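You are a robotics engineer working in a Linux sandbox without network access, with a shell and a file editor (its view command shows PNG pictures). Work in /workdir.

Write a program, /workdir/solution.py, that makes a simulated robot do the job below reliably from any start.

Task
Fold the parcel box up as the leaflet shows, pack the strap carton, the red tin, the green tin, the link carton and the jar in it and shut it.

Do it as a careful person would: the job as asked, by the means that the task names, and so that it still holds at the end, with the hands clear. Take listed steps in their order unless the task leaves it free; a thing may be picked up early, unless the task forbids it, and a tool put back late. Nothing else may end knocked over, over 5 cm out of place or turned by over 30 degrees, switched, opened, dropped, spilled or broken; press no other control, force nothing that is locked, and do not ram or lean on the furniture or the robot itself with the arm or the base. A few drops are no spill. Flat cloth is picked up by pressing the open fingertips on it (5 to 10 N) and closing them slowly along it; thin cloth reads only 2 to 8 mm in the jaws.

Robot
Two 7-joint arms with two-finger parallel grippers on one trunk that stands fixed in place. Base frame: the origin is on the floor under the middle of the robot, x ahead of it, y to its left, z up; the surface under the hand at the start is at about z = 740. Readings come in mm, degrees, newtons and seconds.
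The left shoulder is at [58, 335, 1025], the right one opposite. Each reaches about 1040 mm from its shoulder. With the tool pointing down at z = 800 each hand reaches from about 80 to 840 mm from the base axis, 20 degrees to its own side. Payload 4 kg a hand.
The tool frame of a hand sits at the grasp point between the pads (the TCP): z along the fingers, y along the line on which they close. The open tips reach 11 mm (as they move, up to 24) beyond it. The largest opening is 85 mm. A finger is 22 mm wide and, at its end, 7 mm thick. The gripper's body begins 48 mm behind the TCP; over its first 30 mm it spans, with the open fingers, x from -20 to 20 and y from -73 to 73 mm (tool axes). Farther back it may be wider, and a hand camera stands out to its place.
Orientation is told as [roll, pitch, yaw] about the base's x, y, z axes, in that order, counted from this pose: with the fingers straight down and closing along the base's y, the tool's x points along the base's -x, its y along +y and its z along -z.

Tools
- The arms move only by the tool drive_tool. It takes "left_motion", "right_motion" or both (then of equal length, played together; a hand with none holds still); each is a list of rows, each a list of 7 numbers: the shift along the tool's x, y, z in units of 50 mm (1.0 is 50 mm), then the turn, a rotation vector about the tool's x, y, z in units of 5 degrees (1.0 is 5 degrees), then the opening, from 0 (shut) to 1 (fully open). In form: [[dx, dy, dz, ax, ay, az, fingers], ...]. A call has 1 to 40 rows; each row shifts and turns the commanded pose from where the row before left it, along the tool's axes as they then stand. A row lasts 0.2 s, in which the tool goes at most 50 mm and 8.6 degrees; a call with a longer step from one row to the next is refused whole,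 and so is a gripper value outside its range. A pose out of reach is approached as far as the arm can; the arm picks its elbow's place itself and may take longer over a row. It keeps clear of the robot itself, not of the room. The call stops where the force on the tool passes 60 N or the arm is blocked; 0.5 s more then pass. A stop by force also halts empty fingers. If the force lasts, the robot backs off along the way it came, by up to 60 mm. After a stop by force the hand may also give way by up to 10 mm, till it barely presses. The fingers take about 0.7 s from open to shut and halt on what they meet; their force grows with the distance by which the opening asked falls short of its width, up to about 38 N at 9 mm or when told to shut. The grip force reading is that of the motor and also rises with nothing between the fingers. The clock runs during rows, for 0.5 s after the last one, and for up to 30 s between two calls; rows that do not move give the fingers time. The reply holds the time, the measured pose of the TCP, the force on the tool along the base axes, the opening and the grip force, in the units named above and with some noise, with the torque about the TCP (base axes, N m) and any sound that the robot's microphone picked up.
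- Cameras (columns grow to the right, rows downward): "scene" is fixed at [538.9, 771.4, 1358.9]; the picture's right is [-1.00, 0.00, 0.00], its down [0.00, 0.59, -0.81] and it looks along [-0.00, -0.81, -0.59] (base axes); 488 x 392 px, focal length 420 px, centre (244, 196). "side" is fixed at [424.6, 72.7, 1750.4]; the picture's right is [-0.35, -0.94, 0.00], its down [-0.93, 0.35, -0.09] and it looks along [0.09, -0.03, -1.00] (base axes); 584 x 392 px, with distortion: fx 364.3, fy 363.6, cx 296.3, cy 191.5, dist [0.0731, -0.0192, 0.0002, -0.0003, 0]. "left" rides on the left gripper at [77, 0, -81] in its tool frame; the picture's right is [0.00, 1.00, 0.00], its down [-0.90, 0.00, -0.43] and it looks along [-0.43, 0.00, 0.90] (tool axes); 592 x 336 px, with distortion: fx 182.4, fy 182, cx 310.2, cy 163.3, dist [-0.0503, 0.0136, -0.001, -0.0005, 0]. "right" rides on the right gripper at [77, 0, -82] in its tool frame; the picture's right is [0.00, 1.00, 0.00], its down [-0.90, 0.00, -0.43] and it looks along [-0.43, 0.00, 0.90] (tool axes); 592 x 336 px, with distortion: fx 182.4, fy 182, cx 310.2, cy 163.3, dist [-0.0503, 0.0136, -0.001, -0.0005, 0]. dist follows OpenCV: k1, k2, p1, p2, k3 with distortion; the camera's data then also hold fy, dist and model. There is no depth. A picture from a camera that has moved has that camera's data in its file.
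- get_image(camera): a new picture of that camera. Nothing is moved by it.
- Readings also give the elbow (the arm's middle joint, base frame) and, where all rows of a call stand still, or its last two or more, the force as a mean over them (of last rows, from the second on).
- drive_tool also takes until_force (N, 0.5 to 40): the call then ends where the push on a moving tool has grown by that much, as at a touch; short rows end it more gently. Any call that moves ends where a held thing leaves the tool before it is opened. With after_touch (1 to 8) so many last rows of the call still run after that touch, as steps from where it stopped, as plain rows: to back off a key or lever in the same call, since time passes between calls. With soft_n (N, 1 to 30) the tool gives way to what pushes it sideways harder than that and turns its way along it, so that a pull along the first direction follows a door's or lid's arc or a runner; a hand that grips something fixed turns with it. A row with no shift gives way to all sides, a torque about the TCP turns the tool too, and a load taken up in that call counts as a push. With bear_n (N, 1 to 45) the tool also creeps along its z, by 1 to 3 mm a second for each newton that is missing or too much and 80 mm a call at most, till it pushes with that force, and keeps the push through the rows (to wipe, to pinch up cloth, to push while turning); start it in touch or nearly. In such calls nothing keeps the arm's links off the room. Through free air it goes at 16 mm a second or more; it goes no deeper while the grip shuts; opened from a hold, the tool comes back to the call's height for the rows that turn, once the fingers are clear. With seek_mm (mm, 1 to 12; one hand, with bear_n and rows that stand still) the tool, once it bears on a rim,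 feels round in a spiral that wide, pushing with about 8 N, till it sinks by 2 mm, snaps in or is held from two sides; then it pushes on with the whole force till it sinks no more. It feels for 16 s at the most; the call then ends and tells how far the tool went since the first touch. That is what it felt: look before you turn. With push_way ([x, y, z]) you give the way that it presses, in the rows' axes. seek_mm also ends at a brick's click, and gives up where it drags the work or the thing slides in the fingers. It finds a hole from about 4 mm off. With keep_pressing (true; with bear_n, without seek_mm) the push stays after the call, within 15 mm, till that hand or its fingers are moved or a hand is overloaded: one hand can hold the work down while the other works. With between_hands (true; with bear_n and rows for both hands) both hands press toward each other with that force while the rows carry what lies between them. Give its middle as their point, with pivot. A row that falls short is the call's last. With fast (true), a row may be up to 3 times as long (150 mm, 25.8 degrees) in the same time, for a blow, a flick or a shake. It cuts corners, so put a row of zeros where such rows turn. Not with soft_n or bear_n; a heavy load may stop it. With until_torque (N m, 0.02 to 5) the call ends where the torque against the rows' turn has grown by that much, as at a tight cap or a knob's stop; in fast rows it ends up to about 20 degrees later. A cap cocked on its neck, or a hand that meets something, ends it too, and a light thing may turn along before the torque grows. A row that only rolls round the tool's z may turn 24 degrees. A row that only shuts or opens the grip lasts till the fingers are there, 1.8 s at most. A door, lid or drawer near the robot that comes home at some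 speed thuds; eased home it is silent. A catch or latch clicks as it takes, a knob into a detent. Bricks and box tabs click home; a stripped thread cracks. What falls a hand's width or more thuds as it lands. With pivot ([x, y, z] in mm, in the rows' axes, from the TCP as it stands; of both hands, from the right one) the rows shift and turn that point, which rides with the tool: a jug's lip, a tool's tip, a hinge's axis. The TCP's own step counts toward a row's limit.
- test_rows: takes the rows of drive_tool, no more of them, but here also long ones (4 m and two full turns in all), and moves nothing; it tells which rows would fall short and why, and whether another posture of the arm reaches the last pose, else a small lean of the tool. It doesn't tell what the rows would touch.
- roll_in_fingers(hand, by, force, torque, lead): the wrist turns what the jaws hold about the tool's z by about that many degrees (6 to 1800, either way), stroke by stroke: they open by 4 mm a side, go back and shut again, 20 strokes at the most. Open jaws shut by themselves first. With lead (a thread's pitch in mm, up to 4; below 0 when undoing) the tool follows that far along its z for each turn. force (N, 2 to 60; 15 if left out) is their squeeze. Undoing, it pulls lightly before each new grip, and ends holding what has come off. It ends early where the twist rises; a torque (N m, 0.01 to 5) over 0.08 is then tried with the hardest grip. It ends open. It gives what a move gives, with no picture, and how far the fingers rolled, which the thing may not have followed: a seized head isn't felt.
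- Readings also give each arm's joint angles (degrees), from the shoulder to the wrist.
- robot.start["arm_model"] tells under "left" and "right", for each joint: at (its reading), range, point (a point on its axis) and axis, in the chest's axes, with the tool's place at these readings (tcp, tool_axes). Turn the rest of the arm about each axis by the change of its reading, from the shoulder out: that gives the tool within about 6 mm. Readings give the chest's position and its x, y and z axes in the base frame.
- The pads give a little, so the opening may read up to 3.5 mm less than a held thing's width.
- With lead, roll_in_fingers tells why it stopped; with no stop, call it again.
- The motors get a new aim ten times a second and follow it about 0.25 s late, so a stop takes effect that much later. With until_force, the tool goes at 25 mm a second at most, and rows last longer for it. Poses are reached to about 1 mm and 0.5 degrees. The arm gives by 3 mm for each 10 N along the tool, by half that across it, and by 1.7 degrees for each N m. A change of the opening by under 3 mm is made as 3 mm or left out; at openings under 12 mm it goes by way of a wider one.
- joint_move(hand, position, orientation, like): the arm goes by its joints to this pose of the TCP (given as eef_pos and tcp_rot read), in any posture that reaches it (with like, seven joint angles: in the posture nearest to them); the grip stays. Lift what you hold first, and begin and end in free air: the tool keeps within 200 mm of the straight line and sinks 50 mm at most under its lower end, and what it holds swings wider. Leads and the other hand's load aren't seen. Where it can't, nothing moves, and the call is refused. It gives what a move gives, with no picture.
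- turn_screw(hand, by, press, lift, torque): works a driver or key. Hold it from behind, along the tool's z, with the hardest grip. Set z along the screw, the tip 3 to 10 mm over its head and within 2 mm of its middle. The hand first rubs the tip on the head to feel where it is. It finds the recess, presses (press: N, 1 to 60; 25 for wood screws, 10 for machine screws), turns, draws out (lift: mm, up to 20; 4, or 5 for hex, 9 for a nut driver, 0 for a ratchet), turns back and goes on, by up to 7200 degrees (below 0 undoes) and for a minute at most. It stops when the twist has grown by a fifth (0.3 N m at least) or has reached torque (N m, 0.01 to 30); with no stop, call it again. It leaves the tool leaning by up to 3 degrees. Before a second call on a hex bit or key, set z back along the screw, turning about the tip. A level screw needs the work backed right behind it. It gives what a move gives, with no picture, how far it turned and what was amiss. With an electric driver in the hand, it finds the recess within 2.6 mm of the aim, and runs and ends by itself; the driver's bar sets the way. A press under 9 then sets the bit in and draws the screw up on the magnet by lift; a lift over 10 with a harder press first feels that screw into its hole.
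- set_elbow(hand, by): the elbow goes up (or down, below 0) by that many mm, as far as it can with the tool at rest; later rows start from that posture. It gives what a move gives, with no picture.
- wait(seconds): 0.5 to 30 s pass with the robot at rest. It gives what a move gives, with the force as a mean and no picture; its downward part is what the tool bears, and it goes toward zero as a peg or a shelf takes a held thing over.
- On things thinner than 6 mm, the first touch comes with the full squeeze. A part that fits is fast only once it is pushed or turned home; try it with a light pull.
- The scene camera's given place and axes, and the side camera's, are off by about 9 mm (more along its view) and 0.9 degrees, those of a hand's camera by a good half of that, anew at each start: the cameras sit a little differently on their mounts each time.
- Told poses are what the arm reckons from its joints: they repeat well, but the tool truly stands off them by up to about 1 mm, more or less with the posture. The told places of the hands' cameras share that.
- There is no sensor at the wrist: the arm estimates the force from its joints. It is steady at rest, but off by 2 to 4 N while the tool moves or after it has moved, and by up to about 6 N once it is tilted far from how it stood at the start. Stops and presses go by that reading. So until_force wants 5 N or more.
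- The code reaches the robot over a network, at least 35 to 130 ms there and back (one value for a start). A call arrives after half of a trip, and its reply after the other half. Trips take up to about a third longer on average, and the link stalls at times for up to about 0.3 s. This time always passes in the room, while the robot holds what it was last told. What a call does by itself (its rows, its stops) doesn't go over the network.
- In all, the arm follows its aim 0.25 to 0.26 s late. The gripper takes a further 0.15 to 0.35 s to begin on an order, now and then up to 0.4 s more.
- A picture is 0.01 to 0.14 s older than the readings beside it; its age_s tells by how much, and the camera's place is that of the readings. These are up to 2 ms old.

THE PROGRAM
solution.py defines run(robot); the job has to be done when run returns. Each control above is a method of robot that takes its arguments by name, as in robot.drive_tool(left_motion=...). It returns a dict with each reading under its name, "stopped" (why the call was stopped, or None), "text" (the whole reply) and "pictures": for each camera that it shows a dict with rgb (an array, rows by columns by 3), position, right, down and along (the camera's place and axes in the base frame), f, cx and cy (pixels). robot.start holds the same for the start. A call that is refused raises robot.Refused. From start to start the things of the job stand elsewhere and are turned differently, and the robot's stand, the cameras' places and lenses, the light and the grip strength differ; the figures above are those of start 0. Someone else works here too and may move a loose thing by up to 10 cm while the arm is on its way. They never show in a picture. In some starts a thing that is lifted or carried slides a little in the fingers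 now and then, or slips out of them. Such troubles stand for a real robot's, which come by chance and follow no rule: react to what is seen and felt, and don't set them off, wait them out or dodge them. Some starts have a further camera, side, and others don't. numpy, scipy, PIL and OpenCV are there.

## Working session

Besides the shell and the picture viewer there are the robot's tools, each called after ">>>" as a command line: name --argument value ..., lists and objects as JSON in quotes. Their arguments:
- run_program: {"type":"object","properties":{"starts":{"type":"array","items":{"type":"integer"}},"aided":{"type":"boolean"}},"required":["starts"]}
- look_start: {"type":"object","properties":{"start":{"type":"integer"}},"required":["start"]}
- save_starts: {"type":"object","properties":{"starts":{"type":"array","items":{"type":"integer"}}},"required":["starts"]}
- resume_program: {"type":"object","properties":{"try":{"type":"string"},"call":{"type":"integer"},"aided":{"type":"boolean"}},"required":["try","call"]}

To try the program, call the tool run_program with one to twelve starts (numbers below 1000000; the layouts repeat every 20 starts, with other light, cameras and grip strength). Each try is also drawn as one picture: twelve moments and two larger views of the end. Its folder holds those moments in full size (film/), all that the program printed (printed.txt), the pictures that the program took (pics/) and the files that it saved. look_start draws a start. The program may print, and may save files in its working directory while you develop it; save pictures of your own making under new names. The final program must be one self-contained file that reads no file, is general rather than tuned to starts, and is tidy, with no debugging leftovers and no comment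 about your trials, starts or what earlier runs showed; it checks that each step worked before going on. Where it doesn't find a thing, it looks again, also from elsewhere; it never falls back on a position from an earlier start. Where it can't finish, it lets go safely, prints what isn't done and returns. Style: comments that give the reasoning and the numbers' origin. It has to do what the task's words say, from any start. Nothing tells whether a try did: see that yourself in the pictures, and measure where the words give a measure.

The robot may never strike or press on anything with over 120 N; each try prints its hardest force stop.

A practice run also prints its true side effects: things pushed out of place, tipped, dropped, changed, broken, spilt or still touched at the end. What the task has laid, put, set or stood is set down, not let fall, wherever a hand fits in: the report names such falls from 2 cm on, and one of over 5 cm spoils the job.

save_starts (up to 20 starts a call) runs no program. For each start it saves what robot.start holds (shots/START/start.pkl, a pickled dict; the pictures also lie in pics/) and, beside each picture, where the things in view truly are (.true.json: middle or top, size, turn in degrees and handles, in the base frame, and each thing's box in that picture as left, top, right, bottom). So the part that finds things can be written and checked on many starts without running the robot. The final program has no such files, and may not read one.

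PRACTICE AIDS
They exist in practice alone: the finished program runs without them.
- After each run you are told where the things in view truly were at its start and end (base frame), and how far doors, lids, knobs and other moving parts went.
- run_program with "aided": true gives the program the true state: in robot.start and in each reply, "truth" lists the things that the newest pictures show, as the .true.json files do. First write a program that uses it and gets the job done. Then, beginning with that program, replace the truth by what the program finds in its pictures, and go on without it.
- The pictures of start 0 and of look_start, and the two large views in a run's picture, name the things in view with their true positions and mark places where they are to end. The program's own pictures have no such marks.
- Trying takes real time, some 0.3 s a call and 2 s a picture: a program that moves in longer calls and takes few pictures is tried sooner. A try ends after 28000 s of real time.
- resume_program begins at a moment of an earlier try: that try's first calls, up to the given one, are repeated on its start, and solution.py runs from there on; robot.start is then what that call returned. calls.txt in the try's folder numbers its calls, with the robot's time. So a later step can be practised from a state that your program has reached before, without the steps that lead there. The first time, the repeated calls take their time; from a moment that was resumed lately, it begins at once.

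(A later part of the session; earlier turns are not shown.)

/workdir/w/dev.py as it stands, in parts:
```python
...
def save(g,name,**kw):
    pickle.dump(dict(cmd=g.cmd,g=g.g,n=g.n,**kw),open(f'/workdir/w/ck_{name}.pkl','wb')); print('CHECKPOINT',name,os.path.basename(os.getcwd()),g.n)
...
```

```bash
cd /workdir/w; cat p/b_vision.py p/c_things.py
```

```text
# ---------------------------------------------------------------------------------------------
# Pictures. Everything is compared on the table's plane: a picture is laid onto it, and a model
# is cast onto it from the camera's place like a shadow.
# ---------------------------------------------------------------------------------------------
class Grid:
    """A square of cells on the table; rows run along x and columns along y."""

    def __init__(self, centre, half, cell):
        self.cell, self.size = cell, int(2 * half / cell) + 1
        self.corner = np.array([centre[0] - half, centre[1] - half])
        self.z = centre[2]

    def points(self):
        steps = np.arange(self.size) * self.cell
        x, y = np.meshgrid(self.corner[0] + steps, self.corner[1] + steps, indexing="ij")
        return np.stack([x, y, np.full_like(x, self.z)], -1)

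    def place(self, row, column):
        return np.array([*(self.corner + self.cell * np.array([row, column])), self.z])

    def read(self, layer, points, outside=0.0):
        index = (np.asarray(points)[..., :2] - self.corner) / self.cell
        return map_coordinates(layer, np.moveaxis(index, -1, 0), order=1, cval=outside, output=float)

    def draw(self, shapes):
        """The union of the convex hulls of sets of points."""
        layer = np.zeros((self.size, self.size), np.uint8)
        for shape in shapes:
            corners = np.round((shape[:, 1::-1] - self.corner[::-1]) * 16 / self.cell).astype(np.int32)
            cv2.fillConvexPoly(layer, cv2.convexHull(corners), 1, shift=4)
        return layer


def cast(points, eye, z):
    """Where the rays from the eye through the points meet the plane at height z."""
    rays = points - eye
    return eye + rays * ((z - eye[2]) / np.minimum(rays[..., 2:], -1.0))


def peak(values, low, high):
    """The commonest value between two bounds."""
    counts, edges = np.histogram(values, np.arange(low, high, 0.02))
    return edges[np.argmax(np.convolve(counts, [1, 2, 3, 2, 1], "same"))] + 0.01


class View:
    """A picture and its camera. mount: how a hand's camera truly sits, as a shift and a turn."""

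    def __init__(self, picture, table, mount=None, room=None, gap=0.0):
        self.told = np.array(picture["position"], float)
        self.told_axes = np.array([picture[k] for k in ("right", "down", "along")], float).T
        self.focal = np.array([picture["f"], picture.get("fy", picture["f"])], float)
        self.centre = np.array([picture["cx"], picture["cy"]], float)
        self.dist = np.array(picture.get("dist", np.zeros(5)), float)
        self.table, self.room, self.mount = table, room, np.zeros(6) if mount is None else mount
        rgb = np.asarray(picture["rgb"], np.float32) + 1
        gain = max(1.0, 65 / float(np.median(rgb)))  # a dark picture is turned up, and its grain smoothed
        # Colours as log ratios: a colour cast then only shifts them, and shade hardly does.
        red, green, blue = np.moveaxis(np.log(cv2.GaussianBlur(gain * rgb, (0, 0), 0.6 * gain ** 0.5) + 5), -1, 0)
        self.light = (red + green + blue) / 3
        warmth, tint = red - blue, green - (red + blue) / 2
        lit = self.light > np.log(45)
        # The table is the bluest large area, and the card is 0.6 to 1.1 warmer than that.
        bluest = np.percentile(warmth[lit], 2)
        cool = peak(warmth[lit], bluest - 0.05, bluest + 0.2)
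        on_table = lit & (np.abs(warmth - cool) < 0.08)
        span = peak(warmth[lit] - cool, 0.52, 1.3) if np.mean(warmth[lit] > cool + 0.52) > 0.03 else 0.68
        self.warmth = (warmth - cool) / span        # table 0, white and grey about 0.4, card 1
        self.tint = (tint - np.median(tint[on_table])) / span
        self.light -= np.median(self.light[on_table])
        if mount is not None:
            # Each finger, 114 mm from the lens, fills half a wedge at the bottom of a hand's picture.
            down, across = (np.indices(red.shape).T - self.centre[::-1]).T / self.focal[0]
            beyond = np.abs(across) - gap / 2 / 114
            self.warmth[(down > 0.1 + 0.6 * np.maximum(beyond - 0.1, 0)) & ((beyond > -0.04) | (down > 0.6))] = np.nan

    def camera(self, mount=None):
        mount = self.mount if mount is None else mount
        return self.told + self.told_axes @ mount[:3], self.told_axes @ turned(mount[3:], 1.0)

    @property
    def eye(self):
        return self.camera()[0]

    def pixels(self, points):
        eye, axes = self.camera()
        ray = (points - eye) @ axes
        x, y = np.moveaxis(ray[..., :2] / np.maximum(ray[..., 2:], 1e-3), -1, 0)
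        k1, k2, p1, p2, k3 = self.dist
        r = np.minimum(x * x + y * y, 5.0)          # the lens formula holds only about the picture
        gain = 1 + r * (k1 + r * (k2 + r * k3))
        bent = np.stack([x * gain + 2 * p1 * x * y + p2 * (r + 2 * x * x),
                         y * gain + p1 * (r + 2 * y * y) + 2 * p2 * x * y], -1)
        return np.clip(bent * self.focal + self.centre, -1e4, 1e4)

    def colours(self, points):
        """Warmth, tint and light at points of the room; NaN outside the picture."""
        uv = self.pixels(points).astype(np.float32)
        return [cv2.remap(layer.astype(np.float32), uv[..., 0], uv[..., 1], cv2.INTER_LINEAR,
                          borderValue=np.nan) for layer in (self.warmth, self.tint, self.light)]

    def kinds(self, points):
        """Two masks: where card shows, and where bare table does. Dark things are neither."""
        warmth, tint, light = self.colours(points)
        card = (warmth > 0.68) & (warmth < 2.1) & (np.abs(tint) < 0.3) & (light > -1.1)
        if self.room:                                # the floor has nearly the card's colour
            card &= self.room.inside(points) > 0
        bare = (warmth < 0.24) & (np.abs(tint) < 0.14) & (light > -0.8) & (light < 0.6)
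        return card, bare

    def evidence(self, grid):
        card, bare = self.kinds(grid.points())
        return card.astype(np.float32) - bare

    def shadow(self, solids, grid):
        eye = self.eye
        return grid.draw([cast(solid, eye, grid.z) for solid in solids])


def search(views, box, yaws, half):
    """The best place for the box's outline within a square, over a list of turns."""
    area, best = Grid(box.origin, half + 320, 4.0), (-np.inf, box)
    stamp = Grid(box.origin, 320, 4.0)
    seen = [view.evidence(area) for view in views]
    for turn in yaws:
        solids = box.but(turn=turn).solids()
        score = 0
        for view, evidence in zip(views, seen):
            inside = view.shadow(solids, stamp)
            # Card inside the outline counts, and so does bare table in a band around it.
            band = cv2.dilate(inside, np.ones((9, 9), np.uint8))
            score = score + cv2.matchTemplate(evidence, 2.0 * inside.astype(np.float32) - band, cv2.TM_CCORR)
        cell = np.unravel_index(np.argmax(score), score.shape)
        if score[cell] > best[0]:
            best = (score[cell], box.but(shift=np.array(cell) * 4.0 - half, turn=turn))
    return best[1]


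def scan(views, box, name, angles):
    """The box with that angle of one crease which explains the pictures best.

    Where they tell nothing, the angle that was expected wins: each degree off it costs half a cell.
    """
    grid = Grid(box.world((0, 55, 0)), 330, 1.5)
    seen = [view.evidence(grid) for view in views]
    tries = [box.but({name: float(a)}) for a in angles]
    scores = [sum((evidence * view.shadow(solids, grid)).sum() for view, evidence in zip(views, seen))
              for solids in (option.solids() for option in tries)]
    return tries[int(np.argmax(scores - 0.5 * np.abs(angles - box.angles.get(name, 0))))]


def edge_matches(view, box):
    """Pairs the box's outline with the card's edge in a picture.

    Gives the panels and flat places of the outline's points, the outward normals, the rays (in
    the camera's axes) on which the edge was seen, the size of a pixel there, and how many points
    had a clear view but no edge.
    """
    eye, axes = view.camera()
    grid = Grid(box.world((0, 55, 0)), 400, 1.0)
    inside = view.shadow(box.solids(), grid)
    low, high = (cast(box.carry(RIM_PANEL, RIM_PLACE + Z * z), eye, grid.z) for z in (0, CARD))
    along = cast(box.carry(RIM_PANEL, RIM_PLACE + RIM_ALONG), eye, grid.z) - low
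    normal = np.cross(along, Z) / np.maximum(np.linalg.norm(along, axis=1, keepdims=True), 1e-6)
    normal *= np.where(grid.read(inside, low + 5 * normal) > grid.read(inside, low - 5 * normal), -1, 1)[:, None]
    upper = np.sum((high - low) * normal, 1) > 0
    point = np.where(upper[:, None], high, low)
    keep = np.linalg.norm(along, axis=1) > 0.5
    for offset, wanted in ((-8, 1), (-3, 1), (2, 0), (5, 0), (9, 0)):
        keep &= np.abs(grid.read(inside, point + offset * normal) - wanted) < 0.3
    pixel = 1 / np.maximum(np.linalg.norm(view.pixels(point + normal) - view.pixels(point), axis=1), 1e-3)
    index = np.flatnonzero(keep & (pixel < 4))
    if not len(index):
        return None
    offsets = np.linspace(-10, 10, 41)
    across = point[index, None] + offsets[:, None] * normal[index, None]
    card, bare = view.kinds(across)
    warmth = np.nan_to_num(view.colours(across)[0])
    clear = (card | bare).sum(1) > 41 - 8 * pixel[index] - 3
    found = clear & card[:, :4].all(1) & bare[:, -4:].all(1)
    missed = int(np.sum(clear & ((card.sum(1) > 32) | (bare.sum(1) > 32)) & ~found))
    step = np.clip(np.argmax(warmth < 0.5, 1), 1, None)
    before, after = (warmth[np.arange(len(index)), k] for k in (step - 1, step))
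    offset = offsets[step - 1] + 0.5 * (before - 0.5) / np.maximum(before - after, 1e-6)
    index, offset = index[found], offset[found]
    rays = (point[index] + offset[:, None] * normal[index] - eye) @ axes
    flat = RIM_PLACE[index] + Z * CARD * upper[index, None]
    return RIM_PANEL[index], flat, normal[index], rays, pixel[index], missed


def fit(views, box, slack=(), calibrate=False):
    """Fits the box's outline to the card's edges. Gives the box and the share of edge that agrees.

    slack names the creases that may move, each with how far (a standard deviation). With
    calibrate the views' mounts are fitted too, in place.
    """
    slack = dict(slack)
    mounts = list({id(view.mount): view.mount for view in views}.values()) if calibrate else []
    # The mounts are told to about 5 mm and 0.5 degrees.
    spread = np.array([30, 30, 10, *slack.values(), *[5, 5, 5, 0.5, 0.5, 0.5] * len(mounts)], float)
    guess = np.concatenate([np.zeros(3 + len(slack)), *mounts])

    def unpack(v):
        angles = {name: box.angles.get(name, 0) + d for name, d in zip(slack, v[3:])}
        return box.but(angles, v[:2], v[2]), dict(zip(map(id, mounts), v[3 + len(slack):].reshape(-1, 6)))

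    def errors(v, pairs):
        model, sits = unpack(v)
        parts = []
        for view, (panel, flat, normal, rays, pixel, _) in pairs:
            eye, axes = view.camera(sits.get(id(view.mount)))
            gap = cast(eye + rays @ axes.T, eye, view.table) - cast(model.carry(panel, flat), eye, view.table)
            parts.append(np.sum(gap * normal, 1) / pixel)
        return np.concatenate(parts)

    for width in (3.0, 1.5, 0.8, 0.6):              # pixels; errors beyond it count less and less
        pairs = [(view, match) for view in views if (match := edge_matches(view, unpack(guess)[0]))]
        if sum(len(match[0]) for _, match in pairs) < 30:
            return box, 0.0
        for _ in range(2):
            error = errors(guess, pairs)
            slope = np.stack([(errors(guess + 0.01 * d, pairs) - error) / 0.01 for d in np.eye(len(guess))], 1)
            weighted = slope.T / (1 + (error / width) ** 2)
            guess = guess - np.linalg.solve(weighted @ slope + np.diag(spread ** -2),
                                            weighted @ error + guess / spread ** 2)
        for mount in mounts:
            mount[:] = unpack(guess)[1][id(mount)]
    error = errors(guess, pairs)
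    return unpack(guess)[0], np.sum(np.abs(error) < 1.5) / (len(error) + sum(match[5] for _, match in pairs))


# ---------------------------------------------------------------------------------------------
# The things to pack.
# ---------------------------------------------------------------------------------------------
# Ranges of warmth and tint. In the box, grey takes on much of the card's warmth.
GREY, RED = ((0.2, 0.87), (-0.22, 0.22)), ((0.6, 9), (-9, -0.25))
GREEN, YELLOW = ((-9, 0.9), (0.22, 9)), ((0.9, 9), (0.25, 9))


class Thing:
    """One of the things: a block, or a can if it is as long as wide.

    hue is the range of warmth and of tint of its body. zones paint its top, from the rim inward:
    between which distances from the outline it has which warmth, tint and light. limit lies midway
    between its own misfit in poor light and that of what looks most like it. place is where it goes
    in the box, and turn its long side's heading.
    """

    def __init__(self, name, size, hue, zones, limit, place, turn):
        self.name, self.hue, self.zones, self.limit, self.place, self.turn = name, hue, zones, limit, place, turn
        self.length, self.width, self.height = size
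        self.round = self.length == self.width
        # Points about its middle, some 6 mm apart. For a can each layer's square is drawn in to a disc.
        cube = np.array(list(product(*[np.linspace(-0.5, 0.5, 2 * (side // 12) + 2) for side in size])))
        cube = cube[np.abs(cube).max(1) == 0.5]
        if self.round:
            cube[:, :2] *= (np.abs(cube[:, :2]).max(1) / np.linalg.norm(cube[:, :2], axis=1))[:, None]
        self.skin = cube * size

    def inset(self, points, yaw):
        """How far points, counted from its middle, lie inside its outline."""
        x, y, _ = np.abs(np.moveaxis(points @ turned(Z, yaw), -1, 0))
        return self.width / 2 - np.hypot(x, y) if self.round else np.minimum(self.length / 2 - x, self.width / 2 - y)

    def solid(self, middle, axes):
        return middle + self.skin @ axes.T

    def upright(self, foot, yaw):
        """Its middle and axes when it stands."""
        return foot + Z * self.height / 2, turned(Z, yaw)

    def extent(self, axes, way):
        return np.ptp(self.skin @ axes.T @ way)

    def askew(self, axes):
        """By how many degrees it is off lying flat. A block is low enough on its side too."""
        return float(np.degrees(np.arccos(min(np.abs(axes[2, 2 if self.round else 1:]).max(), 1))))

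    def shading(self, light, stamp, rim, middle):
        """The misfit of the contrast between its middle and its rim, which holds in shade too."""
        return 2 * (cv2.filter2D(light, -1, middle - rim) - self.zones[1][2][2] + self.zones[0][2][2]) ** 2

    def spot(self, view, centre, half, alone=True):
        """The likeliest place for it in a square around a foot point: (misfit, foot, yaw).

        A misfit under 1 is a match. If it stands alone, bare table must show around it.
        """
        grid, stamp = Grid(centre + Z * self.height, half + 70, 2.0), Grid((0, 0, 0), 70, 2.0).points()
        points = grid.points()
        colours = np.nan_to_num(np.stack(view.colours(points), -1), nan=-9)
        # Strong colours vary more with blur, and light with the hand's shadow and with glare.
        errors = [np.minimum(np.sum(((colours - (warmth, tint, light)) / (
            0.14 + 0.35 * abs(warmth), 0.1 + 0.5 * abs(tint), 1.3)) ** 2, -1), 3).astype(np.float32)
            for _, _, (warmth, tint, light) in self.zones]
        bare = view.kinds(points)[1].astype(np.float32)
        # Nearly level rays show walls, not tops.
        slant = np.linalg.norm((points - view.eye)[..., :2], axis=-1) / (view.eye[2] - grid.z)
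        best = (np.inf, centre, 0.0)
        for yaw in [0] if self.round else range(0, 180, 6):
            inset = self.inset(stamp, yaw)
            rim, middle, around = (zone / zone.sum() for low, high, *_ in (*self.zones, (-14, -5))
                                   for zone in [((inset >= low) & (inset <= high)).astype(np.float32)])
            misfit = (0.5 * cv2.filter2D(errors[0], -1, rim) + 0.5 * cv2.filter2D(errors[1], -1, middle)
                      + self.shading(colours[..., 2], stamp, rim, middle) + np.maximum(slant - 0.8, 0) ** 2
                      + alone * 2 * (1 - cv2.filter2D(bare, -1, around)) ** 2)[35:-35, 35:-35] / self.limit
            row, column = np.unravel_index(np.argmin(misfit), misfit.shape)
            if misfit[row, column] < best[0]:
                best = (float(misfit[row, column]), grid.place(row + 35, column + 35) - Z * self.height, float(yaw))
        return best

    def seek(self, views):
        """Its foot point and yaw, if it stands on the table in any of some pictures from high up."""
        misfit, *found = cheapest(self.spot(view, np.array([*view.eye[:2], view.table]), 340) for view in views)
        return found if misfit < 0.75 else None      # stricter than a close look: there is more to mistake

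    def measure(self, view, foot, yaw):
        """Its foot point and yaw more exactly, by its whole outline in the colour of its rim."""
        rim = np.array(self.zones[0][2][:2]) * 0.8
        for reach, turns in ((12, np.arange(-20, 21, 4)), (3, np.arange(-4, 4.1, 0.5))):
            area, stamp = Grid(foot, 80 + reach, 0.5), Grid(foot, 80, 0.5)
            share = np.stack(view.colours(area.points())[:2], -1) @ rim / (rim @ rim)
            evidence = np.nan_to_num(np.clip(2 * share - 1, -1, 1)).astype(np.float32)
            turns = [0] if self.round else turns
            scores = []
            for turn in turns:
                inside = view.shadow([self.solid(*self.upright(foot, yaw + turn))], stamp)
                scores.append(cv2.matchTemplate(evidence, inside.astype(np.float32), cv2.TM_CCORR))
            # Blur makes the peak flat, so its middle is taken.
            scores = np.array(scores)
            weight = np.maximum(scores - scores.max() + 60, 0)
            turn, row, column = np.indices(scores.shape).reshape(3, -1) @ weight.ravel() / weight.sum()
            foot = foot + np.array([0.5 * row - reach, 0.5 * column - reach, 0])
            yaw += np.interp(turn, range(len(turns)), turns)
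        return foot, yaw

    def evidence(self, view, grid, box, others):
        """1 where its body's colour shows, and -1 where card or bare table does.

        Grey tells nothing where it may belong to a leaflet, or to one of the other things, given as solids.
        """
        points = grid.points()
        warmth, tint, _ = view.colours(points)
        (coolest, warmest), (low, high) = self.hue
        own = (warmth > coolest) & (warmth < warmest) & (tint > low) & (tint < high)
        if self.hue is not GREY:                     # a tin's dial belongs to it; grey also rims the whole box
            own = binary_fill_holes(own)
        evidence = np.where(own, 1, np.where(np.logical_or(*view.kinds(points)), -1, -0.2))
        foreign = view.room.clearance(cast(points, view.eye, view.table), tall=True) < 22    # the map cuts corners
        unknown = np.isnan(warmth) | (foreign | (view.shadow(others, grid) > 0)) & (np.abs(tint) < GREY[1][1])
        return np.where(unknown, 0, evidence).astype(np.float32)

    def trace(self, views, spot, box, others):
        """How it lies, in whatever way, by its outline in pictures from all round a spot.

        Gives its middle and axes, or None if what is there has another shape.
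        """
        table, best = box.origin[2], (-np.inf, spot)
        for z in range(10, 71, 10):                  # the pictures agree on the plane through its middle
            grid = Grid((*spot[:2], table + z), 45, 1.5)
            score = sum(self.evidence(view, grid, box, others) for view in views)
            score = cv2.GaussianBlur(score, (0, 0), self.width / 6)
            if score.max() > best[0]:
                best = (score.max(), grid.place(*np.unravel_index(np.argmax(score), score.shape)))
        start, seen = best[1], []
        grid, eyes = Grid(start, 0.8 * self.length + 30, 1.25), [view.eye for view in views]
        for view, eye in zip(views, eyes):           # card that stands between it and the camera may hide it
            screens = [solid for solid, (R, t) in zip(box.solids(), box.panels())
                       if ((eye - t) @ R[:, 2]) * ((start - t) @ R[:, 2]) < 0]
            evidence = self.evidence(view, grid, box, others)
            seen.append(np.where(view.shadow(screens, grid) & (evidence < 0), 0, evidence))
        seen = np.array(seen)

        def outlines(middle, axes):
            return np.array([grid.draw([cast(self.solid(middle, axes), eye, grid.z)]) for eye in eyes])

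        def rated(middle, axes):
            middle = middle + Z * max(0, table + self.extent(axes, Z) / 2 - middle[2])
            return np.sum(seen * outlines(middle, axes)), middle, axes
        # A random search: many attitudes first, then ever smaller steps from the best few.
        dice = np.random.default_rng(0)
        guesses = [rated(start, axes) for axes in Rotation.random(300, random_state=0).as_matrix()]
        for keep, size, count in ((12, 6, 70), (3, 2.5, 150), (1, 1.2, 300)):
            guesses = sorted(guesses, key=lambda guess: -guess[0])[:keep]
            # From above, the opposite tilt looks nearly the same.
            guesses += [rated(middle, turned(Z, 180) @ axes) for _, middle, axes in guesses]
            for k in np.repeat(range(2 * keep), count):
                step = dice.normal(0, size, 6) * (dice.random(6) < 0.5)
                guess = rated(guesses[k][1] + step[:3], turned(step[3:], 100 / self.length) @ guesses[k][2])
                guesses[k] = max(guesses[k], guess, key=lambda guess: guess[0])
        lying = max(guesses, key=lambda guess: guess[0])[1:]
        inside = outlines(*lying)
        around = np.array([cv2.dilate(layer, np.ones((9, 9), np.uint8)) for layer in inside]) - inside
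        right, wrong = np.sum(inside * (seen > 0)), np.sum(inside * (seen < -0.5)) + np.sum(around * (seen > 0))
        return lying if right > 0.15 * inside.sum() and wrong < 0.35 * right else None


class Jar(Thing):
    """It is hardly more coloured than a stain on the table, but has a white ring all round its dark label."""

    def shading(self, light, stamp, rim, middle):
        inset, angle = self.inset(stamp, 0), np.degrees(np.arctan2(stamp[..., 1], stamp[..., 0]))
        contrasts = []
        for toward in range(0, 360, 60):
            ring, label = ((np.abs(wrap(angle - toward)) <= 30) & (inset >= low) & (inset <= high)
                           for low, high in ((-0.5, 2.7), (3.5, 7.5)))
            contrasts.append(cv2.filter2D(light, -1, (ring / ring.sum() - label / label.sum()).astype(np.float32)))
        return 1.2 * np.exp(-10 * np.maximum(np.min(contrasts, 0), -0.1))

    def evidence(self, view, grid, box, others):
        """The label has the table's colour, and so shows only against the box. Dark grey isn't the jar's."""
        evidence = super().evidence(view, grid, box, others)
        warmth, tint, light = view.colours(grid.points())
        label = (warmth - 2 * tint < 0.23) & (tint < 0.09) & (light < 0.1)   # the green tin's dial has about 0.34
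        label = cv2.morphologyEx(label & view.shadow(box.solids(), grid), cv2.MORPH_OPEN, np.ones((4, 4), np.uint8))
        return np.where(label, 1, evidence * ((light > -0.4) | (warmth > GREY[0][1]))).astype(np.float32)


# Sizes and colours are measured in close pictures. The places leave 5 mm beside each thing for
# opening the fingers, which are 14 mm thick, and keep clear of where the wings and the flap go in.
THINGS = (
    Thing("strap carton", (100, 28, 19), GREY, [(1, 8, (0.44, 0, -0.65)), (11, 14, (0.76, 0.07, -0.25))],
          0.9, (-40, -23), 0),
    Thing("red tin", (51, 51, 24), RED, [(1, 4, (1.7, -0.62, -0.8)), (14, 26, (0.46, 0.03, 0.3))],
          1.4, (-50, 25), 90),
    Thing("green tin", (51, 51, 24), GREEN, [(1, 4, (-0.17, 0.66, -0.5)), (13, 26, (0.32, -0.02, -0.3))],
          1.3, (50, 25), 90),
    Thing("link carton", (42, 28, 19), YELLOW, [(1, 4, (1.65, 0.44, 0.05)), (5, 14, (1.9, 0.52, 0))],
          0.9, (52, -26), 90),
    Jar("jar", (33, 33, 28), GREY, [(0, 3, (0.3, 0.01, 0.15)), (5, 17, (0.18, 0.04, -0.3))],
        0.9, (0, 33), 0),
)
```

```bash
cd /workdir/w; cat p/a_model.py p/c_rig.py; cat mk; cat dv.py | head -120
```

```text
"""Fold the parcel box, pack the five things and shut the lid.

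One hand holds the light card down while the other bends a panel with its shut fingertips.
The hand cameras are calibrated on the flat blank; after that a model of the card, fitted to
its outline against the table, tells where the box is and how far each crease stands.
Units: mm, degrees, newtons.
"""
import re
from contextlib import suppress
from functools import partial
from itertools import product

import cv2
import numpy as np
from scipy.ndimage import binary_fill_holes, map_coordinates
from scipy.spatial.transform import Rotation

X, Y, Z = np.eye(3)
HANDS = ("left", "right")
OTHER = {"left": "right", "right": "left"}
SIGN = {"left": 1, "right": -1}          # the sign of y on a hand's own side


class Hitch(Exception):
    """A step did not go as it should."""


def sind(a):
    return np.sin(np.radians(a))


def cosd(a):
    return np.cos(np.radians(a))


def wrap(a):
    return (a + 180.0) % 360.0 - 180.0


def heading(v):
    return float(np.degrees(np.arctan2(v[1], v[0])))


def level(a):
    """The horizontal unit vector of a heading."""
    return np.array([cosd(a), sind(a), 0.0])


def turned(axis, a):
    return Rotation.from_rotvec(np.radians(a) * np.asarray(axis, float)).as_matrix()


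def cheapest(options):
    return min(options, key=lambda option: option[0])


# ---------------------------------------------------------------------------------------------
# The card. Box frame: origin under the middle of the base, x along the long side, y toward the
# lid. The figures are the blank's cutting pattern, as measured in hand camera pictures.
# ---------------------------------------------------------------------------------------------
CARD = 3.0                               # thickness; the creases lie at half of it
WALL = 43.0                              # from crease to edge or crease, for all four walls
SIDE_X, EAR_Y, BASE_Y = 106.5, 65.7, 69.0
WING_X, FLAP_Y, TUCK = 102.0, 240.0, 35.0    # TUCK: the depth of the wings and the flap
LID = FLAP_Y - BASE_Y - WALL
FRONT_EDGE = -159.7


def _pattern():
    """name: (parent, a point of its crease, the way from the crease to its edge, outline)."""
    def whole(half):
        return half + [(-x, y) for x, y in half[::-1]]
    cut = {
        # The base has an angle only while the box is tipped onto its back wall.
        "base": (None, (0, BASE_Y), (0, -1), whole([(SIDE_X, -BASE_Y), (SIDE_X, BASE_Y)])),
        "front": ("base", (0, -BASE_Y), (0, -1), whole([(108, -112), (108, -BASE_Y)])),
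        "top": ("front", (0, -112), (0, -1), whole([(104, -119), (104, -112)])),
        "inner": ("top", (0, -119), (0, -1), whole([(100.7, FRONT_EDGE), (103.7, -119)])),
        "back": ("base", (0, BASE_Y), (0, 1), whole([(SIDE_X, BASE_Y), (SIDE_X, 112)])),
        "lid": ("back", (0, 112), (0, 1), whole([(WING_X, 112), (WING_X, FLAP_Y)])),
        "flap": ("lid", (0, FLAP_Y), (0, 1), whole([(96.5, FLAP_Y), (85.5, 275.3)])),
    }
    for s in (-1, 1):
        for name, parent, crease, way, outline in (
            ("side", "base", (SIDE_X, 0), (1, 0), [(SIDE_X, -66), (149.5, -66), (149.5, 66), (SIDE_X, 66)]),
            ("front ear", ("side", s), (0, -EAR_Y), (0, -1),
             [(110, -66), (147.7, -66), (147.7, -100.5), (138, -120.8), (110, -120.8)]),
            ("back ear", ("side", s), (0, EAR_Y), (0, 1),
             [(110, 66), (147.7, 66), (147.7, 97), (137.5, 116.5), (110, 116.5)]),
            ("wing", "lid", (WING_X, 0), (1, 0),
             [(WING_X, 119), (108, 120.2), (113.8, 123.4), (123.3, 132.8), (130.5, 143.5), (137, 158),
              (137, 221), (WING_X, 235)]),
            ("tab", "inner", (0, 0), (0, -1), [(41, FRONT_EDGE), (76, FRONT_EDGE), (76, -162.7), (41, -162.7)]),
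        ):
            cut[name, s] = (parent, (s * crease[0], crease[1]), (s * way[0], way[1]),
                            [(s * x, y) for x, y in outline])
    return cut


PATTERN = _pattern()


def _rim():
    """Points every 5 mm along all outlines: their panel, place and the edge's direction."""
    panel, place, along = [], [], []
    for i, (_, _, _, outline) in enumerate(PATTERN.values()):
        for a, b in zip(np.array(outline, float), np.roll(outline, -1, 0)):
            length = np.linalg.norm(b - a)
            for t in np.arange(3.5, length - 3, 5.0):
                panel.append(i)
                place.append([*(a + (b - a) * t / length), 0])
                along.append([*(b - a) / length, 0])
    return np.array(panel), np.array(place), np.array(along)


RIM_PANEL, RIM_PLACE, RIM_ALONG = _rim()


class Box:
    """Where the card lies, and the angle of each crease (0 is flat, 90 is square)."""

    def __init__(self, origin, yaw, angles=()):
        self.origin, self.yaw, self.angles = np.array(origin, float), float(yaw), dict(angles)

    def but(self, angles=(), shift=(0, 0), turn=0.0):
        return Box(self.origin + [*shift[:2], 0], self.yaw + turn, {**self.angles, **dict(angles)})

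    def world(self, point):
        return self.origin + np.asarray(point, float) @ turned(Z, self.yaw).T

    def local(self, point):
        return (np.asarray(point, float) - self.origin) @ turned(Z, self.yaw)

    def panels(self):
        """For each panel the turn and shift that take its flat place to its true one."""
        placed = {None: (turned(Z, self.yaw), self.origin)}
        for name, (parent, crease, way, _) in PATTERN.items():
            R, t = placed[parent]
            # The three creases of the rolled front spring back about alike, so one angle serves them.
            if angle := self.angles.get("front" if name in ("top", "inner") else name):
                fold = turned((way[1], -way[0], 0), angle)
                pivot = np.array([*crease, CARD / 2])
                R, t = R @ fold, t + R @ (pivot - fold @ pivot)
            placed[name] = (R, t)
        return [placed[name] for name in PATTERN]

    def solids(self):
        """The corners of each panel, on both of its faces."""
        return [np.array([(x, y, z) for x, y in outline for z in (0, CARD)]) @ R.T + t
                for (R, t), (_, _, _, outline) in zip(self.panels(), PATTERN.values())]

    def carry(self, panel, flat, shift=1):
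        """Points of the flat blank, each on its panel, in the base frame (directions: shift=0)."""
        R, t = (np.array(part) for part in zip(*self.panels()))
        return np.einsum("nij,nj->ni", R[panel], flat) + shift * t[panel]


# ---------------------------------------------------------------------------------------------
# The arms.
# ---------------------------------------------------------------------------------------------
DOWN = np.diag([-1.0, 1.0, -1.0])        # the tool's axes at roll, pitch and yaw 0
STROKE = 85.3                            # the jaws' largest opening
CAMERA_OUT, CAMERA_UP = 77.0, 105.0      # the hand camera, from the shut fingertips
WRIST = 309.5                            # from the TCP back to the wrist, by the arm model
NEAREST, FARTHEST = 262.0, 712.0         # shoulder to wrist; the elbow's ends are at 243 and 735


def tip_length(gap):
    """How far the fingertips lie beyond the TCP: they swing on links, from 24 mm shut to 11 open."""
    return 24.1 - 0.535 * (65.9 - np.sqrt(66.6 ** 2 - (9.6 + gap / 2) ** 2))


class Pose:
    """A hand by the middle of its fingertips, the heading of its camera, its lean and its gap.

    lean is a horizontal vector: the way in which the tool's top leans, and by how many degrees.
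    """

    def __init__(self, tip, camera, lean=(0, 0, 0), gap=0.0):
        self.tip, self.camera, self.gap = np.array(tip, float), float(camera), float(gap)
        self.lean = np.array([lean[0], lean[1], 0.0])
        self.axes = turned(np.cross(Z, self.lean), 1.0) @ turned(Z, camera + 180) @ DOWN
        self.tcp = self.tip - self.axes[:, 2] * tip_length(self.gap)

    @classmethod
    def of(cls, tcp, axes, gap):
        up = -axes[:, 2]
        lean = level(heading(up)) * np.degrees(np.arccos(np.clip(up[2], -1, 1)))
        camera = heading(turned(np.cross(Z, lean), -1.0) @ axes[:, 0])
        return cls(tcp - up * tip_length(gap), camera, lean, gap)

    def but(self, shift=(0, 0, 0), z=None, **changes):
        tip = self.tip + shift
        if z is not None:
            tip[2] = z
        return Pose(**{"tip": tip, "camera": self.camera, "lean": self.lean, "gap": self.gap, **changes})

    def opened(self, gap):
        """The same place of the hand, with another gap."""
        return Pose.of(self.tcp, self.axes, gap)

    @property
    def wrist(self):
        return self.tcp - self.axes[:, 2] * WRIST


class Rig:
    """Turns way points into rows. It keeps the commanded poses, since rows count from those."""

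    def __init__(self, robot):
        self.robot, self.last, self.clicks = robot, robot.start, 0
        chest, axes = np.array(self.last["chest position"]), np.array(self.last["chest axes"])
        self.shoulder = {h: chest + np.array(self.last["arm_model"][h]["point"][1]) @ axes for h in HANDS}
        self.aim = {h: self.pose(h, min(self.gap(h), STROKE)) for h in HANDS}

    def gap(self, hand):
        return max(float(self.last[hand + "_finger_gap"]), 0.0)

    def pose(self, hand, gap=None):
        """The measured pose, with the tips where they are at the given gap (else the one asked)."""
        axes = Rotation.from_euler("xyz", self.last[hand + "_tcp_rot"], degrees=True).as_matrix() @ DOWN
        return Pose.of(np.array(self.last[hand + "_eef_pos"], float), axes, self.aim[hand].gap if gap is None else gap)

    def lag(self, hand):
        """How far the hand stands off its commanded pose: a finer sense of touch than the force."""
        return self.pose(hand).tip - self.aim[hand].tip

    def force(self, hand):
        return np.array(self.last.get(hand + "_mean force", self.last[hand + "_ft_force"]), float)

    def span(self, hand, pose):
        return float(np.linalg.norm(pose.wrist - self.shoulder[hand]))

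    def in_reach(self, hand, pose):
        """The pose, moved level toward the shoulder or away from it if the elbow's range asks for that."""
        outward = level(heading(pose.wrist - self.shoulder[hand]))
        for _ in range(150):
            span = self.span(hand, pose)
            if NEAREST <= span <= FARTHEST:
                break
            pose = pose.but(np.sign(NEAREST - span) * 3 * outward)
        return pose

    def drift(self, hand):
        """How far the elbow is beside the line from shoulder to wrist, and the first joint turned off it.

        Left alone, both grow with the hand's turns, till the elbow meets a wall or the joint its end.
        """
        arm = heading(self.aim[hand].wrist - self.shoulder[hand])
        aside = (np.array(self.last[hand + "_elbow"]) - self.shoulder[hand]) @ level(arm + 90)
        return abs(aside), abs(self.last[hand + "_joint angles"][0] + SIGN[hand] * arm)

    def repose(self, hand, pose):
        """Takes a hand to a pose by its joints, with the elbow up. The tool may swing out, so it needs room."""
        arm = heading(pose.wrist - self.shoulder[hand])
        self.last = self.robot.joint_move(
            hand=hand, position=pose.tcp.tolist(),
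            orientation=Rotation.from_matrix(pose.axes @ DOWN).as_euler("xyz", degrees=True).tolist(),
            like=[-SIGN[hand] * arm, 15, 0, 105, 0, 60, -SIGN[hand] * wrap(pose.camera - arm)])
        self.aim[hand] = self.pose(hand)

    def undo_drift(self, hand):
        aside, twist = self.drift(hand)
        if aside > 60 or twist > 45:
            self.repose(hand, self.aim[hand])

    def wait(self, seconds):
        self.last = self.robot.wait(seconds=seconds)

    def move(self, hand, *way, step=40.0, still=0, laden=False, **options):
        """Takes a hand through way points, in rows of at most step mm and 8 degrees.

        A stop or a pose out of reach raises Hitch, except for a stop that the options ask for.
        """
        rows, ends, now = [], [], self.aim[hand]
        for goal in way:
            turn = Rotation.from_matrix(now.axes.T @ goal.axes).as_rotvec(degrees=True)
            count = int(max(np.linalg.norm(goal.tcp - now.tcp) / step, np.linalg.norm(turn) / 8)) + 1
            for k in range(count):
                shift = (goal.tcp - now.tcp) @ now.axes @ turned(turn, k / count) / count
                rows.append([*map(float, shift / 50), *map(float, turn / count / 5),
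                             float(np.clip(goal.gap / STROKE, 0, 1))])
            ends.append(len(rows))
            now = goal
        rows += [[0.0] * 6 + rows[-1][6:]] * still
        other = OTHER[hand]
        for first in range(0, len(rows), 40):
            part, holding, push = rows[first:first + 40], self.aim[other], np.linalg.norm(self.force(other))
            self.last = self.robot.drive_tool(**{hand + "_motion": part}, **options)
            text = self.last["text"]
            self.clicks += text.count("click")
            stop = self.last["stopped"] or ("out of reach" in text and "a pose is out of reach")
            if not stop:
                continue
            # The robot then counts on from where the hand is. Where it does so for the other too,
            # that one no longer presses.
            row = min(int(found[1]), len(part)) if (found := re.search(r"stopped in row (\d+)", text)) else len(part)
            self.aim[hand] = self.pose(hand, part[row - 1][6] * STROKE)
            if other + " hand" in stop or push > max(12, 2 * np.linalg.norm(self.last[other + "_ft_force"])):
                self.aim[other] = self.pose(other)
            if "until_force" in options and "as much as was asked" in stop:
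                return
            if laden or "left the tool" not in stop:
                raise Hitch(stop)
            # Card that had touched both fingers was taken for a load; both hands just go on.
            if self.aim[other] is not holding:
                self.move(other, holding, step=4, still=1)
            rest = [goal for goal, end in zip(way, ends) if end >= first + row] or way[-1:]
            return self.move(hand, *rest, step=step, still=still, **options)
        self.aim[hand] = now

    def fly(self, hand, goal, height, **options):
        """Takes a hand up to a height, over, and down to a goal.

        The wrist's roll ends where the camera would face the arm's own elbow, so the hand turns
        the way round that doesn't pass there.
        """
        bend = self.last[hand + "_joint angles"][5]  # of the wrist; the hands' leans take it to about -20
        if bend < -35:                               # it has flipped, and would run into its joints' ends
            clear = self.in_reach(hand, self.aim[hand].but(z=max(self.aim[hand].tip[2], height + 150)))
            with suppress(Hitch):
                self.move(hand, clear)
            self.repose(hand, clear)
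        elif bend > 25 and self.drift(hand)[0] > 80:     # a straighter wrist would spin round, and might flip
            self.last = self.robot.set_elbow(hand=hand, by=300)      # at its highest it is over the arm's line
        start = self.aim[hand]
        roll = -SIGN[hand] * self.last[hand + "_joint angles"][6]
        arm = [heading(pose.wrist - self.shoulder[hand]) - 8 * SIGN[hand] for pose in (start, goal)]
        first = arm[0] + roll + wrap(start.camera - arm[0] - roll)
        last = arm[1] + wrap(goal.camera - arm[1])
        a, b = (pose.but(z=max(pose.tip[2], height)) for pose in (start, goal))
        count = int(max(abs(last - first) / 60, np.linalg.norm(b.tip - a.tip) / 120)) + 1
        way = [Pose(a.tip + (b.tip - a.tip) * t, first + (last - first) * t, a.lean + (b.lean - a.lean) * t,
                    b.gap if t else a.gap) for t in np.linspace(0, 1, count + 1)]
        self.move(hand, *[self.in_reach(hand, pose) for pose in way], goal, **options)
#!/bin/bash
# mk [run ckN [extra python line]] : writes the dev stub
ck=None; pre="j.survey(),"
if [ -n "$1" ]; then ck="'$(ls -d /workdir/runs/$1*)/ck$2.pkl'"; pre=""; grep "^STEP $2 " $(ls -d /workdir/runs/$1*)/log.txt; fi
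python3 /workdir/w/build.py
cat > /workdir/solution.py <<F
import sys; sys.path.insert(0,'/workdir/w')
from dv import *
import dv
def run(robot):
    j=make(robot,Packer,$ck)
    $3
    guard(j,lambda:(${pre}j.fold(),j.pack()))
F
"dev wrapper: records pictures and truth, checkpoints, logs"
import sys,pickle,os,traceback,numpy as np
sys.path.insert(0,'/workdir/w')
import sol, dev
from sol import *
np.set_printoptions(precision=1,suppress=True,linewidth=200)
class Spy:
    def __init__(s,robot): s.r=robot; s.start=robot.start; s.Refused=robot.Refused; s.n=0; s.pics=[]; s.J=[]; s.T={}; s.note(robot.start); s.job=None
    def note(s,r):
        s.fresh={t['name']:t for t in r.get('truth',[])}; s.T.update(s.fresh)
    def __getattr__(s,k):
        f=getattr(s.r,k)
        def g(**kw):
            s.n+=1; r=f(**kw)
            if k=='get_image':
                s.note(r); j=s.job
                s.pics.append(dict(r['pictures'][kw['camera']],cam=kw['camera'],truth=r.get('truth'),n=s.n,mount=j and j.mounts.get(kw['camera'],np.zeros(6)).copy(),box=j and j.box and j.box.but(),aim=j and dict(j.rig.aim)))
            else:
                s.J.append((s.n,k,{h:(r[h+'_joint angles'],r[h+'_elbow'],r[h+'_eef_pos'],r[h+'_tcp_rot']) for h in HANDS}))
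                x=[l for l in r['text'].split('\n') if not l.startswith(('time_s','left_','right_','chest','left joints','right joints','stops so far','hardest press'))]
                if x: log('   TXT',s.n,' / '.join(x)[:230])
            return r
        return g
    def dump(s): pickle.dump(s.pics,open('pics.pkl','wb')); pickle.dump(s.J,open('J.pkl','wb'))
LOG=[]; HIDE=['back ear']
def log(*a): LOG.append(' '.join(str(x) for x in a)); open('log.txt','w').write('\n'.join(LOG)+'\n')
def short(n): return (n if isinstance(n,str) else ''.join(w[0] for w in n[0].split()).upper()+'-+'[n[1]>0])
def tname(n):
    if isinstance(n,str): return 'parcel box '+{'base':'base','front':'front wall','top':'wall top','inner':'inner wall','back':'back wall','lid':'lid','flap':'lid flap'}[n]
    return 'parcel box '+('right ' if n[1]>0 else 'left ')+{'wing':'lid wing'}.get(n[0],n[0])
def state(j,spy,only=None):
    b=j.box; t=spy.fresh.get('parcel box'); s=f'box {b.origin[:2]} {b.yaw:.1f}'
    if t: s+=f" err {b.local(t['centre'])[:2]-[0,69*(1-cosd(t['tilt']))]} {wrap(t['yaw']-b.yaw):.1f}"+(f" t{t['tilt']}" if t['tilt'] else '')
    for n,a in b.angles.items():
        tr=spy.fresh.get(tname(n))
        if (only and n in only) or (tr and abs(tr['now']-a)>4): s+=f" {short(n)}={a:.0f}({tr['now']:.0f})" if tr else f" {short(n)}={a:.0f}"
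    return s
def make(robot,cls,ck=None):
    spy=Spy(robot); j=cls(Rig(spy)); spy.job=j; j.spy=spy; j.skip=0
    if ck:
        d=pickle.load(open(ck,'rb')); j.__dict__.update(d['job']); j.rig.aim=d['aim']; spy.n=d['n']; j.skip=d['k']
    j.k=0
    read,attempt=j.read,j.attempt
    def read2(views,*a,**k):
        doubts=j.doubts; b,s=read(views,*a,**k); old=j.box; j.box=b; log(f'  pic{len(spy.pics)-1} n{spy.n} share {s:.2f}',state(j,spy,doubts)); j.box=old; return b,s
    def attempt2(what,step,*a,**kw):
        j.k+=1
        if j.k<=j.skip: return
        pickle.dump(dict(job={k:v for k,v in j.__dict__.items() if k not in('rig','spy','skip','k') and not callable(v) and k!='views'},aim=j.rig.aim,n=spy.n,k=j.k-1),open(f'ck{j.k}.pkl','wb'))
        log(f'STEP {j.k} call {spy.n} t={j.rig.last["time_s"]:.0f}',what,[x for x in a if isinstance(x,int)])
        def step2(*b):
            if b[-1]: log(' RETRY',b[-1])
            try: return step(*b)
            except Hitch as e: log(' HITCH',e,[l.strip() for l in traceback.format_exc().split('\n') if 'sol.py' in l][-4:-1]); raise
        return attempt(what,step2,*a,**kw)
    j.read,j.attempt=read2,attempt2
    if hasattr(j,'packed'): j.packed={[t for t in THINGS if t.name==k.name][0]:v for k,v in j.packed.items()}; j.packed={k:(j.box.local(k.solid(*k.upright(*v))) if isinstance(v,tuple) else v) for k,v in j.packed.items()}; j.handled={}
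    def tr(th,foot,yaw):
        t=spy.T.get(th.name); return f"{foot[:2]} {yaw:.0f}"+(f" err {(foot-t['centre'])[:2]} {0 if th.round else wrap(2*(yaw-t['yaw']))/2:.0f} tilt {t['tilt']} z {t['foot_top_z'][0]-740:.0f}" if t else '')
    if hasattr(j,'find'):
        find,plan,inb=j.find,j.plan,j.in_box
        def find2(th,n): r=find(th,n); log('  find',tr(th,*r)); return r
        def plan2(th,f,y): r=plan(th,f,y); log('  plan',f[:2],r); return r
        def inb2(th,v):
            r=inb(th,v); t=spy.fresh.get(th.name); log(f'  inbox pic{len(spy.pics)-1}',bool(r),t and f"off {j.box.local(t['centre'])[:2]-j.place} {round(wrap(2*(t['yaw']-j.box.yaw-th.turn))/2)*(not th.round)} tilt {t['tilt']}"); return r
        j.find,j.plan,j.in_box=find2,plan2,inb2
        tra,se,br=Thing.trace,j.seize,j.bring
        def tra2(th,views,spot,box,others):
            r=tra(th,views,spot,box,others); t=spy.T.get(th.name)
            log(f'  trace pic{len(spy.pics)-len(views)}+{len(views)} spot {box.local(spot)[:2]} true {box.local(t["centre"])} tilt {t["tilt"]}',r and f"err {r[0]-t['centre']} tilt {np.degrees(np.arccos(abs(r[1][2,2]))):.0f}")
            spy.cases.append(dict(name=th.name,truth=t,close=list(range(len(spy.pics)-len(views),len(spy.pics))),inbox=len(spy.pics)-1,spot=spot,others=others,box=box.but(),packed={})); pickle.dump(spy.cases,open('cases.pkl','wb'))
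            return r
        def se2(h,th,g,w): log(f'  seize {h} {j.box.local(g.tip)} cam {g.camera:.0f} lean {g.lean[:2]} w {w:.0f} room {headroom(g,j.obstacles()):.0f}'); return se(h,th,g,w)
        def br2(th,h,put,hang): log('  bring',np.array(put),f'gap {j.rig.gap(h):.0f} room {headroom(j.berth(th,*put[:3],put[3]+10),j.obstacles()):.0f}'); return br(th,h,put,hang)
        j.seize,j.bring=se2,br2; spy.cases=[]
        if not hasattr(Thing,'spied'): Thing.trace=tra2
        me=Thing.measure
        def me2(th,v,f,y): r=me(th,v,f,y); log(f'  measure pic{len(spy.pics)-1}',tr(th,*r)); return r
        if not hasattr(Thing,'spied'): Thing.measure=me2; Thing.spied=1
    return j
def guard(j,f):
    try: f()
    except Hitch as e: log('FAILED',e); print('FAILED',e)
    finally: j.spy.dump()
    try:
        for h in HANDS: j.withdraw(h)
    except Hitch as e: log('HITCH at end',e)
    log('END',j.rig.last['time_s'])
def peek(j,tag,frame=None,cams=('scene',),hands=HANDS):
    "true angles, box place and forces now"
    T={}
    for c in cams:
        r=j.spy.get_image(camera=c); T.update({t['name']:t for t in r.get('truth',[])})
    b=frame.box if frame else j.box; t=T.get('parcel box'); s=f'  {tag} n{j.spy.n}'
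    for h in hands:
        p=j.rig.pose(h).tip; F=j.rig.force(h)@turned(Z,b.yaw); L=b.local(p)
        if frame: L=L*[frame.side,1,1]; F=F*[frame.side,1,1]
        if L[2]<140: s+=f' {h[0]}{L} F{F}'+(f' g{j.rig.gap(h):.1f}' if j.rig.gap(h)>2 else '')
    if t: s+=f" | {b.local(t['centre'])} {wrap(t['yaw']-b.yaw):.1f} t{t['tilt']}"
    for n in PATTERN:
        if n!='base' and n[0]!='tab':
            tr=T.get(tname(n))
            if tr and abs(tr['now'])>1 and n[0] not in HIDE: s+=f" {short(n)}={tr['now']:.0f}"
    log(s)
def trace(j,frame,want=lambda p:p[2]<70,split=3,cams=('scene',),limit=None):
    mv=j.rig.move; n0=j.spy.n
    def move(h,*w,**k):
        if not want(frame.local(w[-1].tip)): return mv(h,*w,**k)
        parts=[[p] for p in w] if len(w)<=split else [w]
        for p in parts:
            mv(h,*p,**k); peek(j,frame.local(p[-1].tip),frame,cams)
        if limit and j.spy.n>n0+limit: raise SystemExit
    j.rig.move=move
def upto(j,f):
    def stop(*a): raise SystemExit
    j.locate=stop
    try: f()
    except SystemExit: pass
    except Hitch as e: log('HITCH',e)
def tucktrace(j,cams=('scene',)):
```

```bash
cd /workdir; ls -d runs/156*; ls runs/156_start138/ runs/156_start138/pics | head -70; cat runs/156_start138/printed.txt; sed -n 120,200p w/dv.py
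```

```text
runs/156_start129
runs/156_start130
runs/156_start131
runs/156_start132
runs/156_start133
runs/156_start134
runs/156_start135
runs/156_start136
runs/156_start137
runs/156_start138
runs/156_start139
runs/156_start142
runs/156_start138/:
calls.txt
film
film.png
pics
printed.txt
solution.py

runs/156_start138/pics:
000_left.json
000_left.png
000_right.json
000_right.png
000_scene.json
000_scene.png
000_side.json
000_side.png
011_left.json
011_left.png
014_left.json
014_left.png
016_left.json
016_left.png
021_left.json
021_left.png
026_right.json
026_right.png
029_right.json
029_right.png
031_right.json
031_right.png
036_right.json
036_right.png
040_right.json
040_right.png
042_right.json
042_right.png
045_right.json
045_right.png
048_right.json
048_right.png
052_left.json
052_left.png
054_left.json
054_left.png
057_left.json
057_left.png
060_left.json
060_left.png
062_left.json
062_left.png
066_left.json
066_left.png
070_left.json
070_left.png
073_left.json
073_left.png
076_right.json
076_right.png
079_right.json
079_right.png
082_right.json
082_right.png
086_right.json
086_right.png
089_right.json
089_right.png
092_right.json
092_right.png
094_right.json
Gave up: the blank was not found. Not done: finding the blank, folding the box, packing and shutting it.
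def tucktrace(j,cams=('scene',)):
    tf=j.tuck_flap
    def t2(frame):
        mv=j.rig.move; dv_hide=HIDE[:]; HIDE[:]=['back ear','front ear','side','wing']
        trace(j,frame,want=lambda p:abs(p[0])<20 and p[2]<140,split=10,cams=cams)
        try: tf(frame)
        finally: j.rig.move=mv
    j.tuck_flap=t2
def forces(j,lo,hi):
    spy=j.spy; r=spy.r
    class W:
        def __getattr__(s,k):
            f=getattr(r,k)
            if not callable(f) or k=='Refused': return f
            def g(**kw):
                x=f(**kw)
                if lo<=spy.n<=hi and k!='get_image': log('   F',spy.n,[q for q in kw],*[(h[0],np.round(x[h+'_ft_force']),x.get(h+'_mean force'),round(x[h+'_eef_pos'][2],1),x[h+'_finger_gap'],x[h+'_finger_force']) for h in HANDS],x['stopped'])
                return x
            return g
    spy.r=W()
def offset_tuck(j,dy):
    tf=j.tuck_flap; done=[]
    def t2(frame):
        if not done: j.box=j.box.but(shift=-dy*level(j.box.yaw+90)); frame=Frame(j.box,frame.side); done.append(1)
        tf(frame)
    j.tuck_flap=t2
def flaptrace(j):
    cr=j.crease; HIDE[:]=['back ear','front ear','side','wing','f','t','i']
    def c2(hand,name,*a):
        frame=Frame.of(j.box,hand); mv=j.rig.move
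        trace(j,frame,want=lambda p:p[2]<45,split=13)
        try: cr(hand,name,*a)
        finally: j.rig.move=mv; j.spy.dump(); raise SystemExit
    j.crease=c2
def dropper(j,rng,share=1.0,kinds=None):
    "the first carry of each thing lets go near a wall or over a packed thing"
    real,br=j.carry,j.bring; done=set(); now=[None]
    def bring(th,*a): now[0]=th; return br(th,*a)
    def carry(hand,goal,hang):
        thing=now[0]
        if thing in done or rng.random()>share: done.add(thing); return real(hand,goal,hang)
        done.add(thing)
        height=j.table+CARRY+hang; here=j.rig.aim[hand]; wide=thing.width+8
        fr=Frame.of(j.box,hand); kind=rng.choice(kinds or (['side','side','side','front','on'] if j.packed else ['side','side','side','front']))
        d=rng.uniform(-.4,.4)*(thing.width if thing.round else (thing.length+thing.width)/2)
        if kind=='side': p=fr.point(106+d,rng.uniform(-40,10)); way=level(fr.way(180+rng.uniform(-25,25)))
        elif kind=='front': p=fr.point(rng.uniform(-60,70),-66-d); way=level(fr.way(110+rng.uniform(-25,25)))
        else: f=j.box.world(list(j.packed.values())[rng.integers(len(j.packed))].mean(0)); p=f+rng.uniform(-25,25,3); way=level(fr.way(180))
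        cam=goal.camera+(0 if thing.round else rng.uniform(-25,25))
        at=Pose([p[0],p[1],height],cam,goal.lean,here.gap)
        real(hand,at.but(-42*way),hang)
        j.rig.move(hand,at.but(-18*way),at.but(6*way,gap=wide),at.but(30*way,gap=wide),step=25)
        log('  DROP',thing.name,kind,round(d))
        raise Hitch('dropped')
    j.carry,j.bring=carry,bring
def packonly(j):
    j.attempt0=j.attempt
    j.attempt=lambda what,*a,**k: None if what.startswith('shutting') else j.attempt0(what,*a,**k)
def fallen(j,name,where):
    "resume just after a drop: hands as they stand, the thing last handled at a box-local place"
    j.rig.aim={h:j.rig.pose(h,j.rig.gap(h)) for h in HANDS}
    j.handled[[t for t in THINGS if t.name==name][0]]=j.box.world(where)
def backtrace(j,split=2):
    le=j.lift_edge; HIDE[:]=['back ear','front ear','side','wing']
    def l2(hand,*a):
        frame=Frame.of(j.box,hand); mv=j.rig.move
        def move(h,*w,**k):
            parts=[w[i:i+split] for i in range(0,len(w),split)]
            for p in parts:
                mv(h,*p,**k); peek(j,frame.local(p[-1].tip),frame,('scene',),hands=(hand,))
        j.rig.move=move
        try: return le(hand,*a)
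        finally: j.rig.move=mv; j.lift_edge=le
    j.lift_edge=l2
def stop_at(j,what):
    at=j.attempt
    def a2(w,*a,**k):
        if w.startswith(what): raise Hitch('stop')
        return at(w,*a,**k)
    j.attempt=a2
def steptrace(j,names,want=lambda p:True,hands=HANDS,split=0):
```

```bash
cd /workdir; python3 -c "
from PIL import Image
import numpy as np
d='runs/156_start138/pics/'
fs=['000_right','026_right','029_right','000_left','011_left','000_side']
W=Image.new('RGB',(592*3,392*2))
for i,f in enumerate(fs):
    im=Image.open(d+f+'.png').convert('RGB'); a=np.array(im); print(f,a.reshape(-1,3).mean(0),(a.min(2)>250).mean(), np.percentile(a,[1,10,50]))
    W.paste(im,(592*(i%3),392*(i//3)))
W.save('/tmp/v.png')
"
```

```text
000_right [226.58659608 225.89439048 224.63635678] 0.7649714446589446 [ 46.  82. 255.]
026_right [218.8103131  216.92842061 214.46975547] 0.6924217744530244 [ 46.  95. 255.]
029_right [205.25969776 203.46006777 200.99663168] 0.5831825128700129 [ 54.  83. 254.]
000_left [128.46214406 131.84026102 130.13439109] 0.0 [ 10.  29. 134.]
011_left [116.62956986 119.75924529 117.66101593] 0.0 [ 11.  30. 125.]
000_side [150.09278463 148.90242784 145.32981549] 0.03919136147609729 [ 34.  75. 146.]
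```

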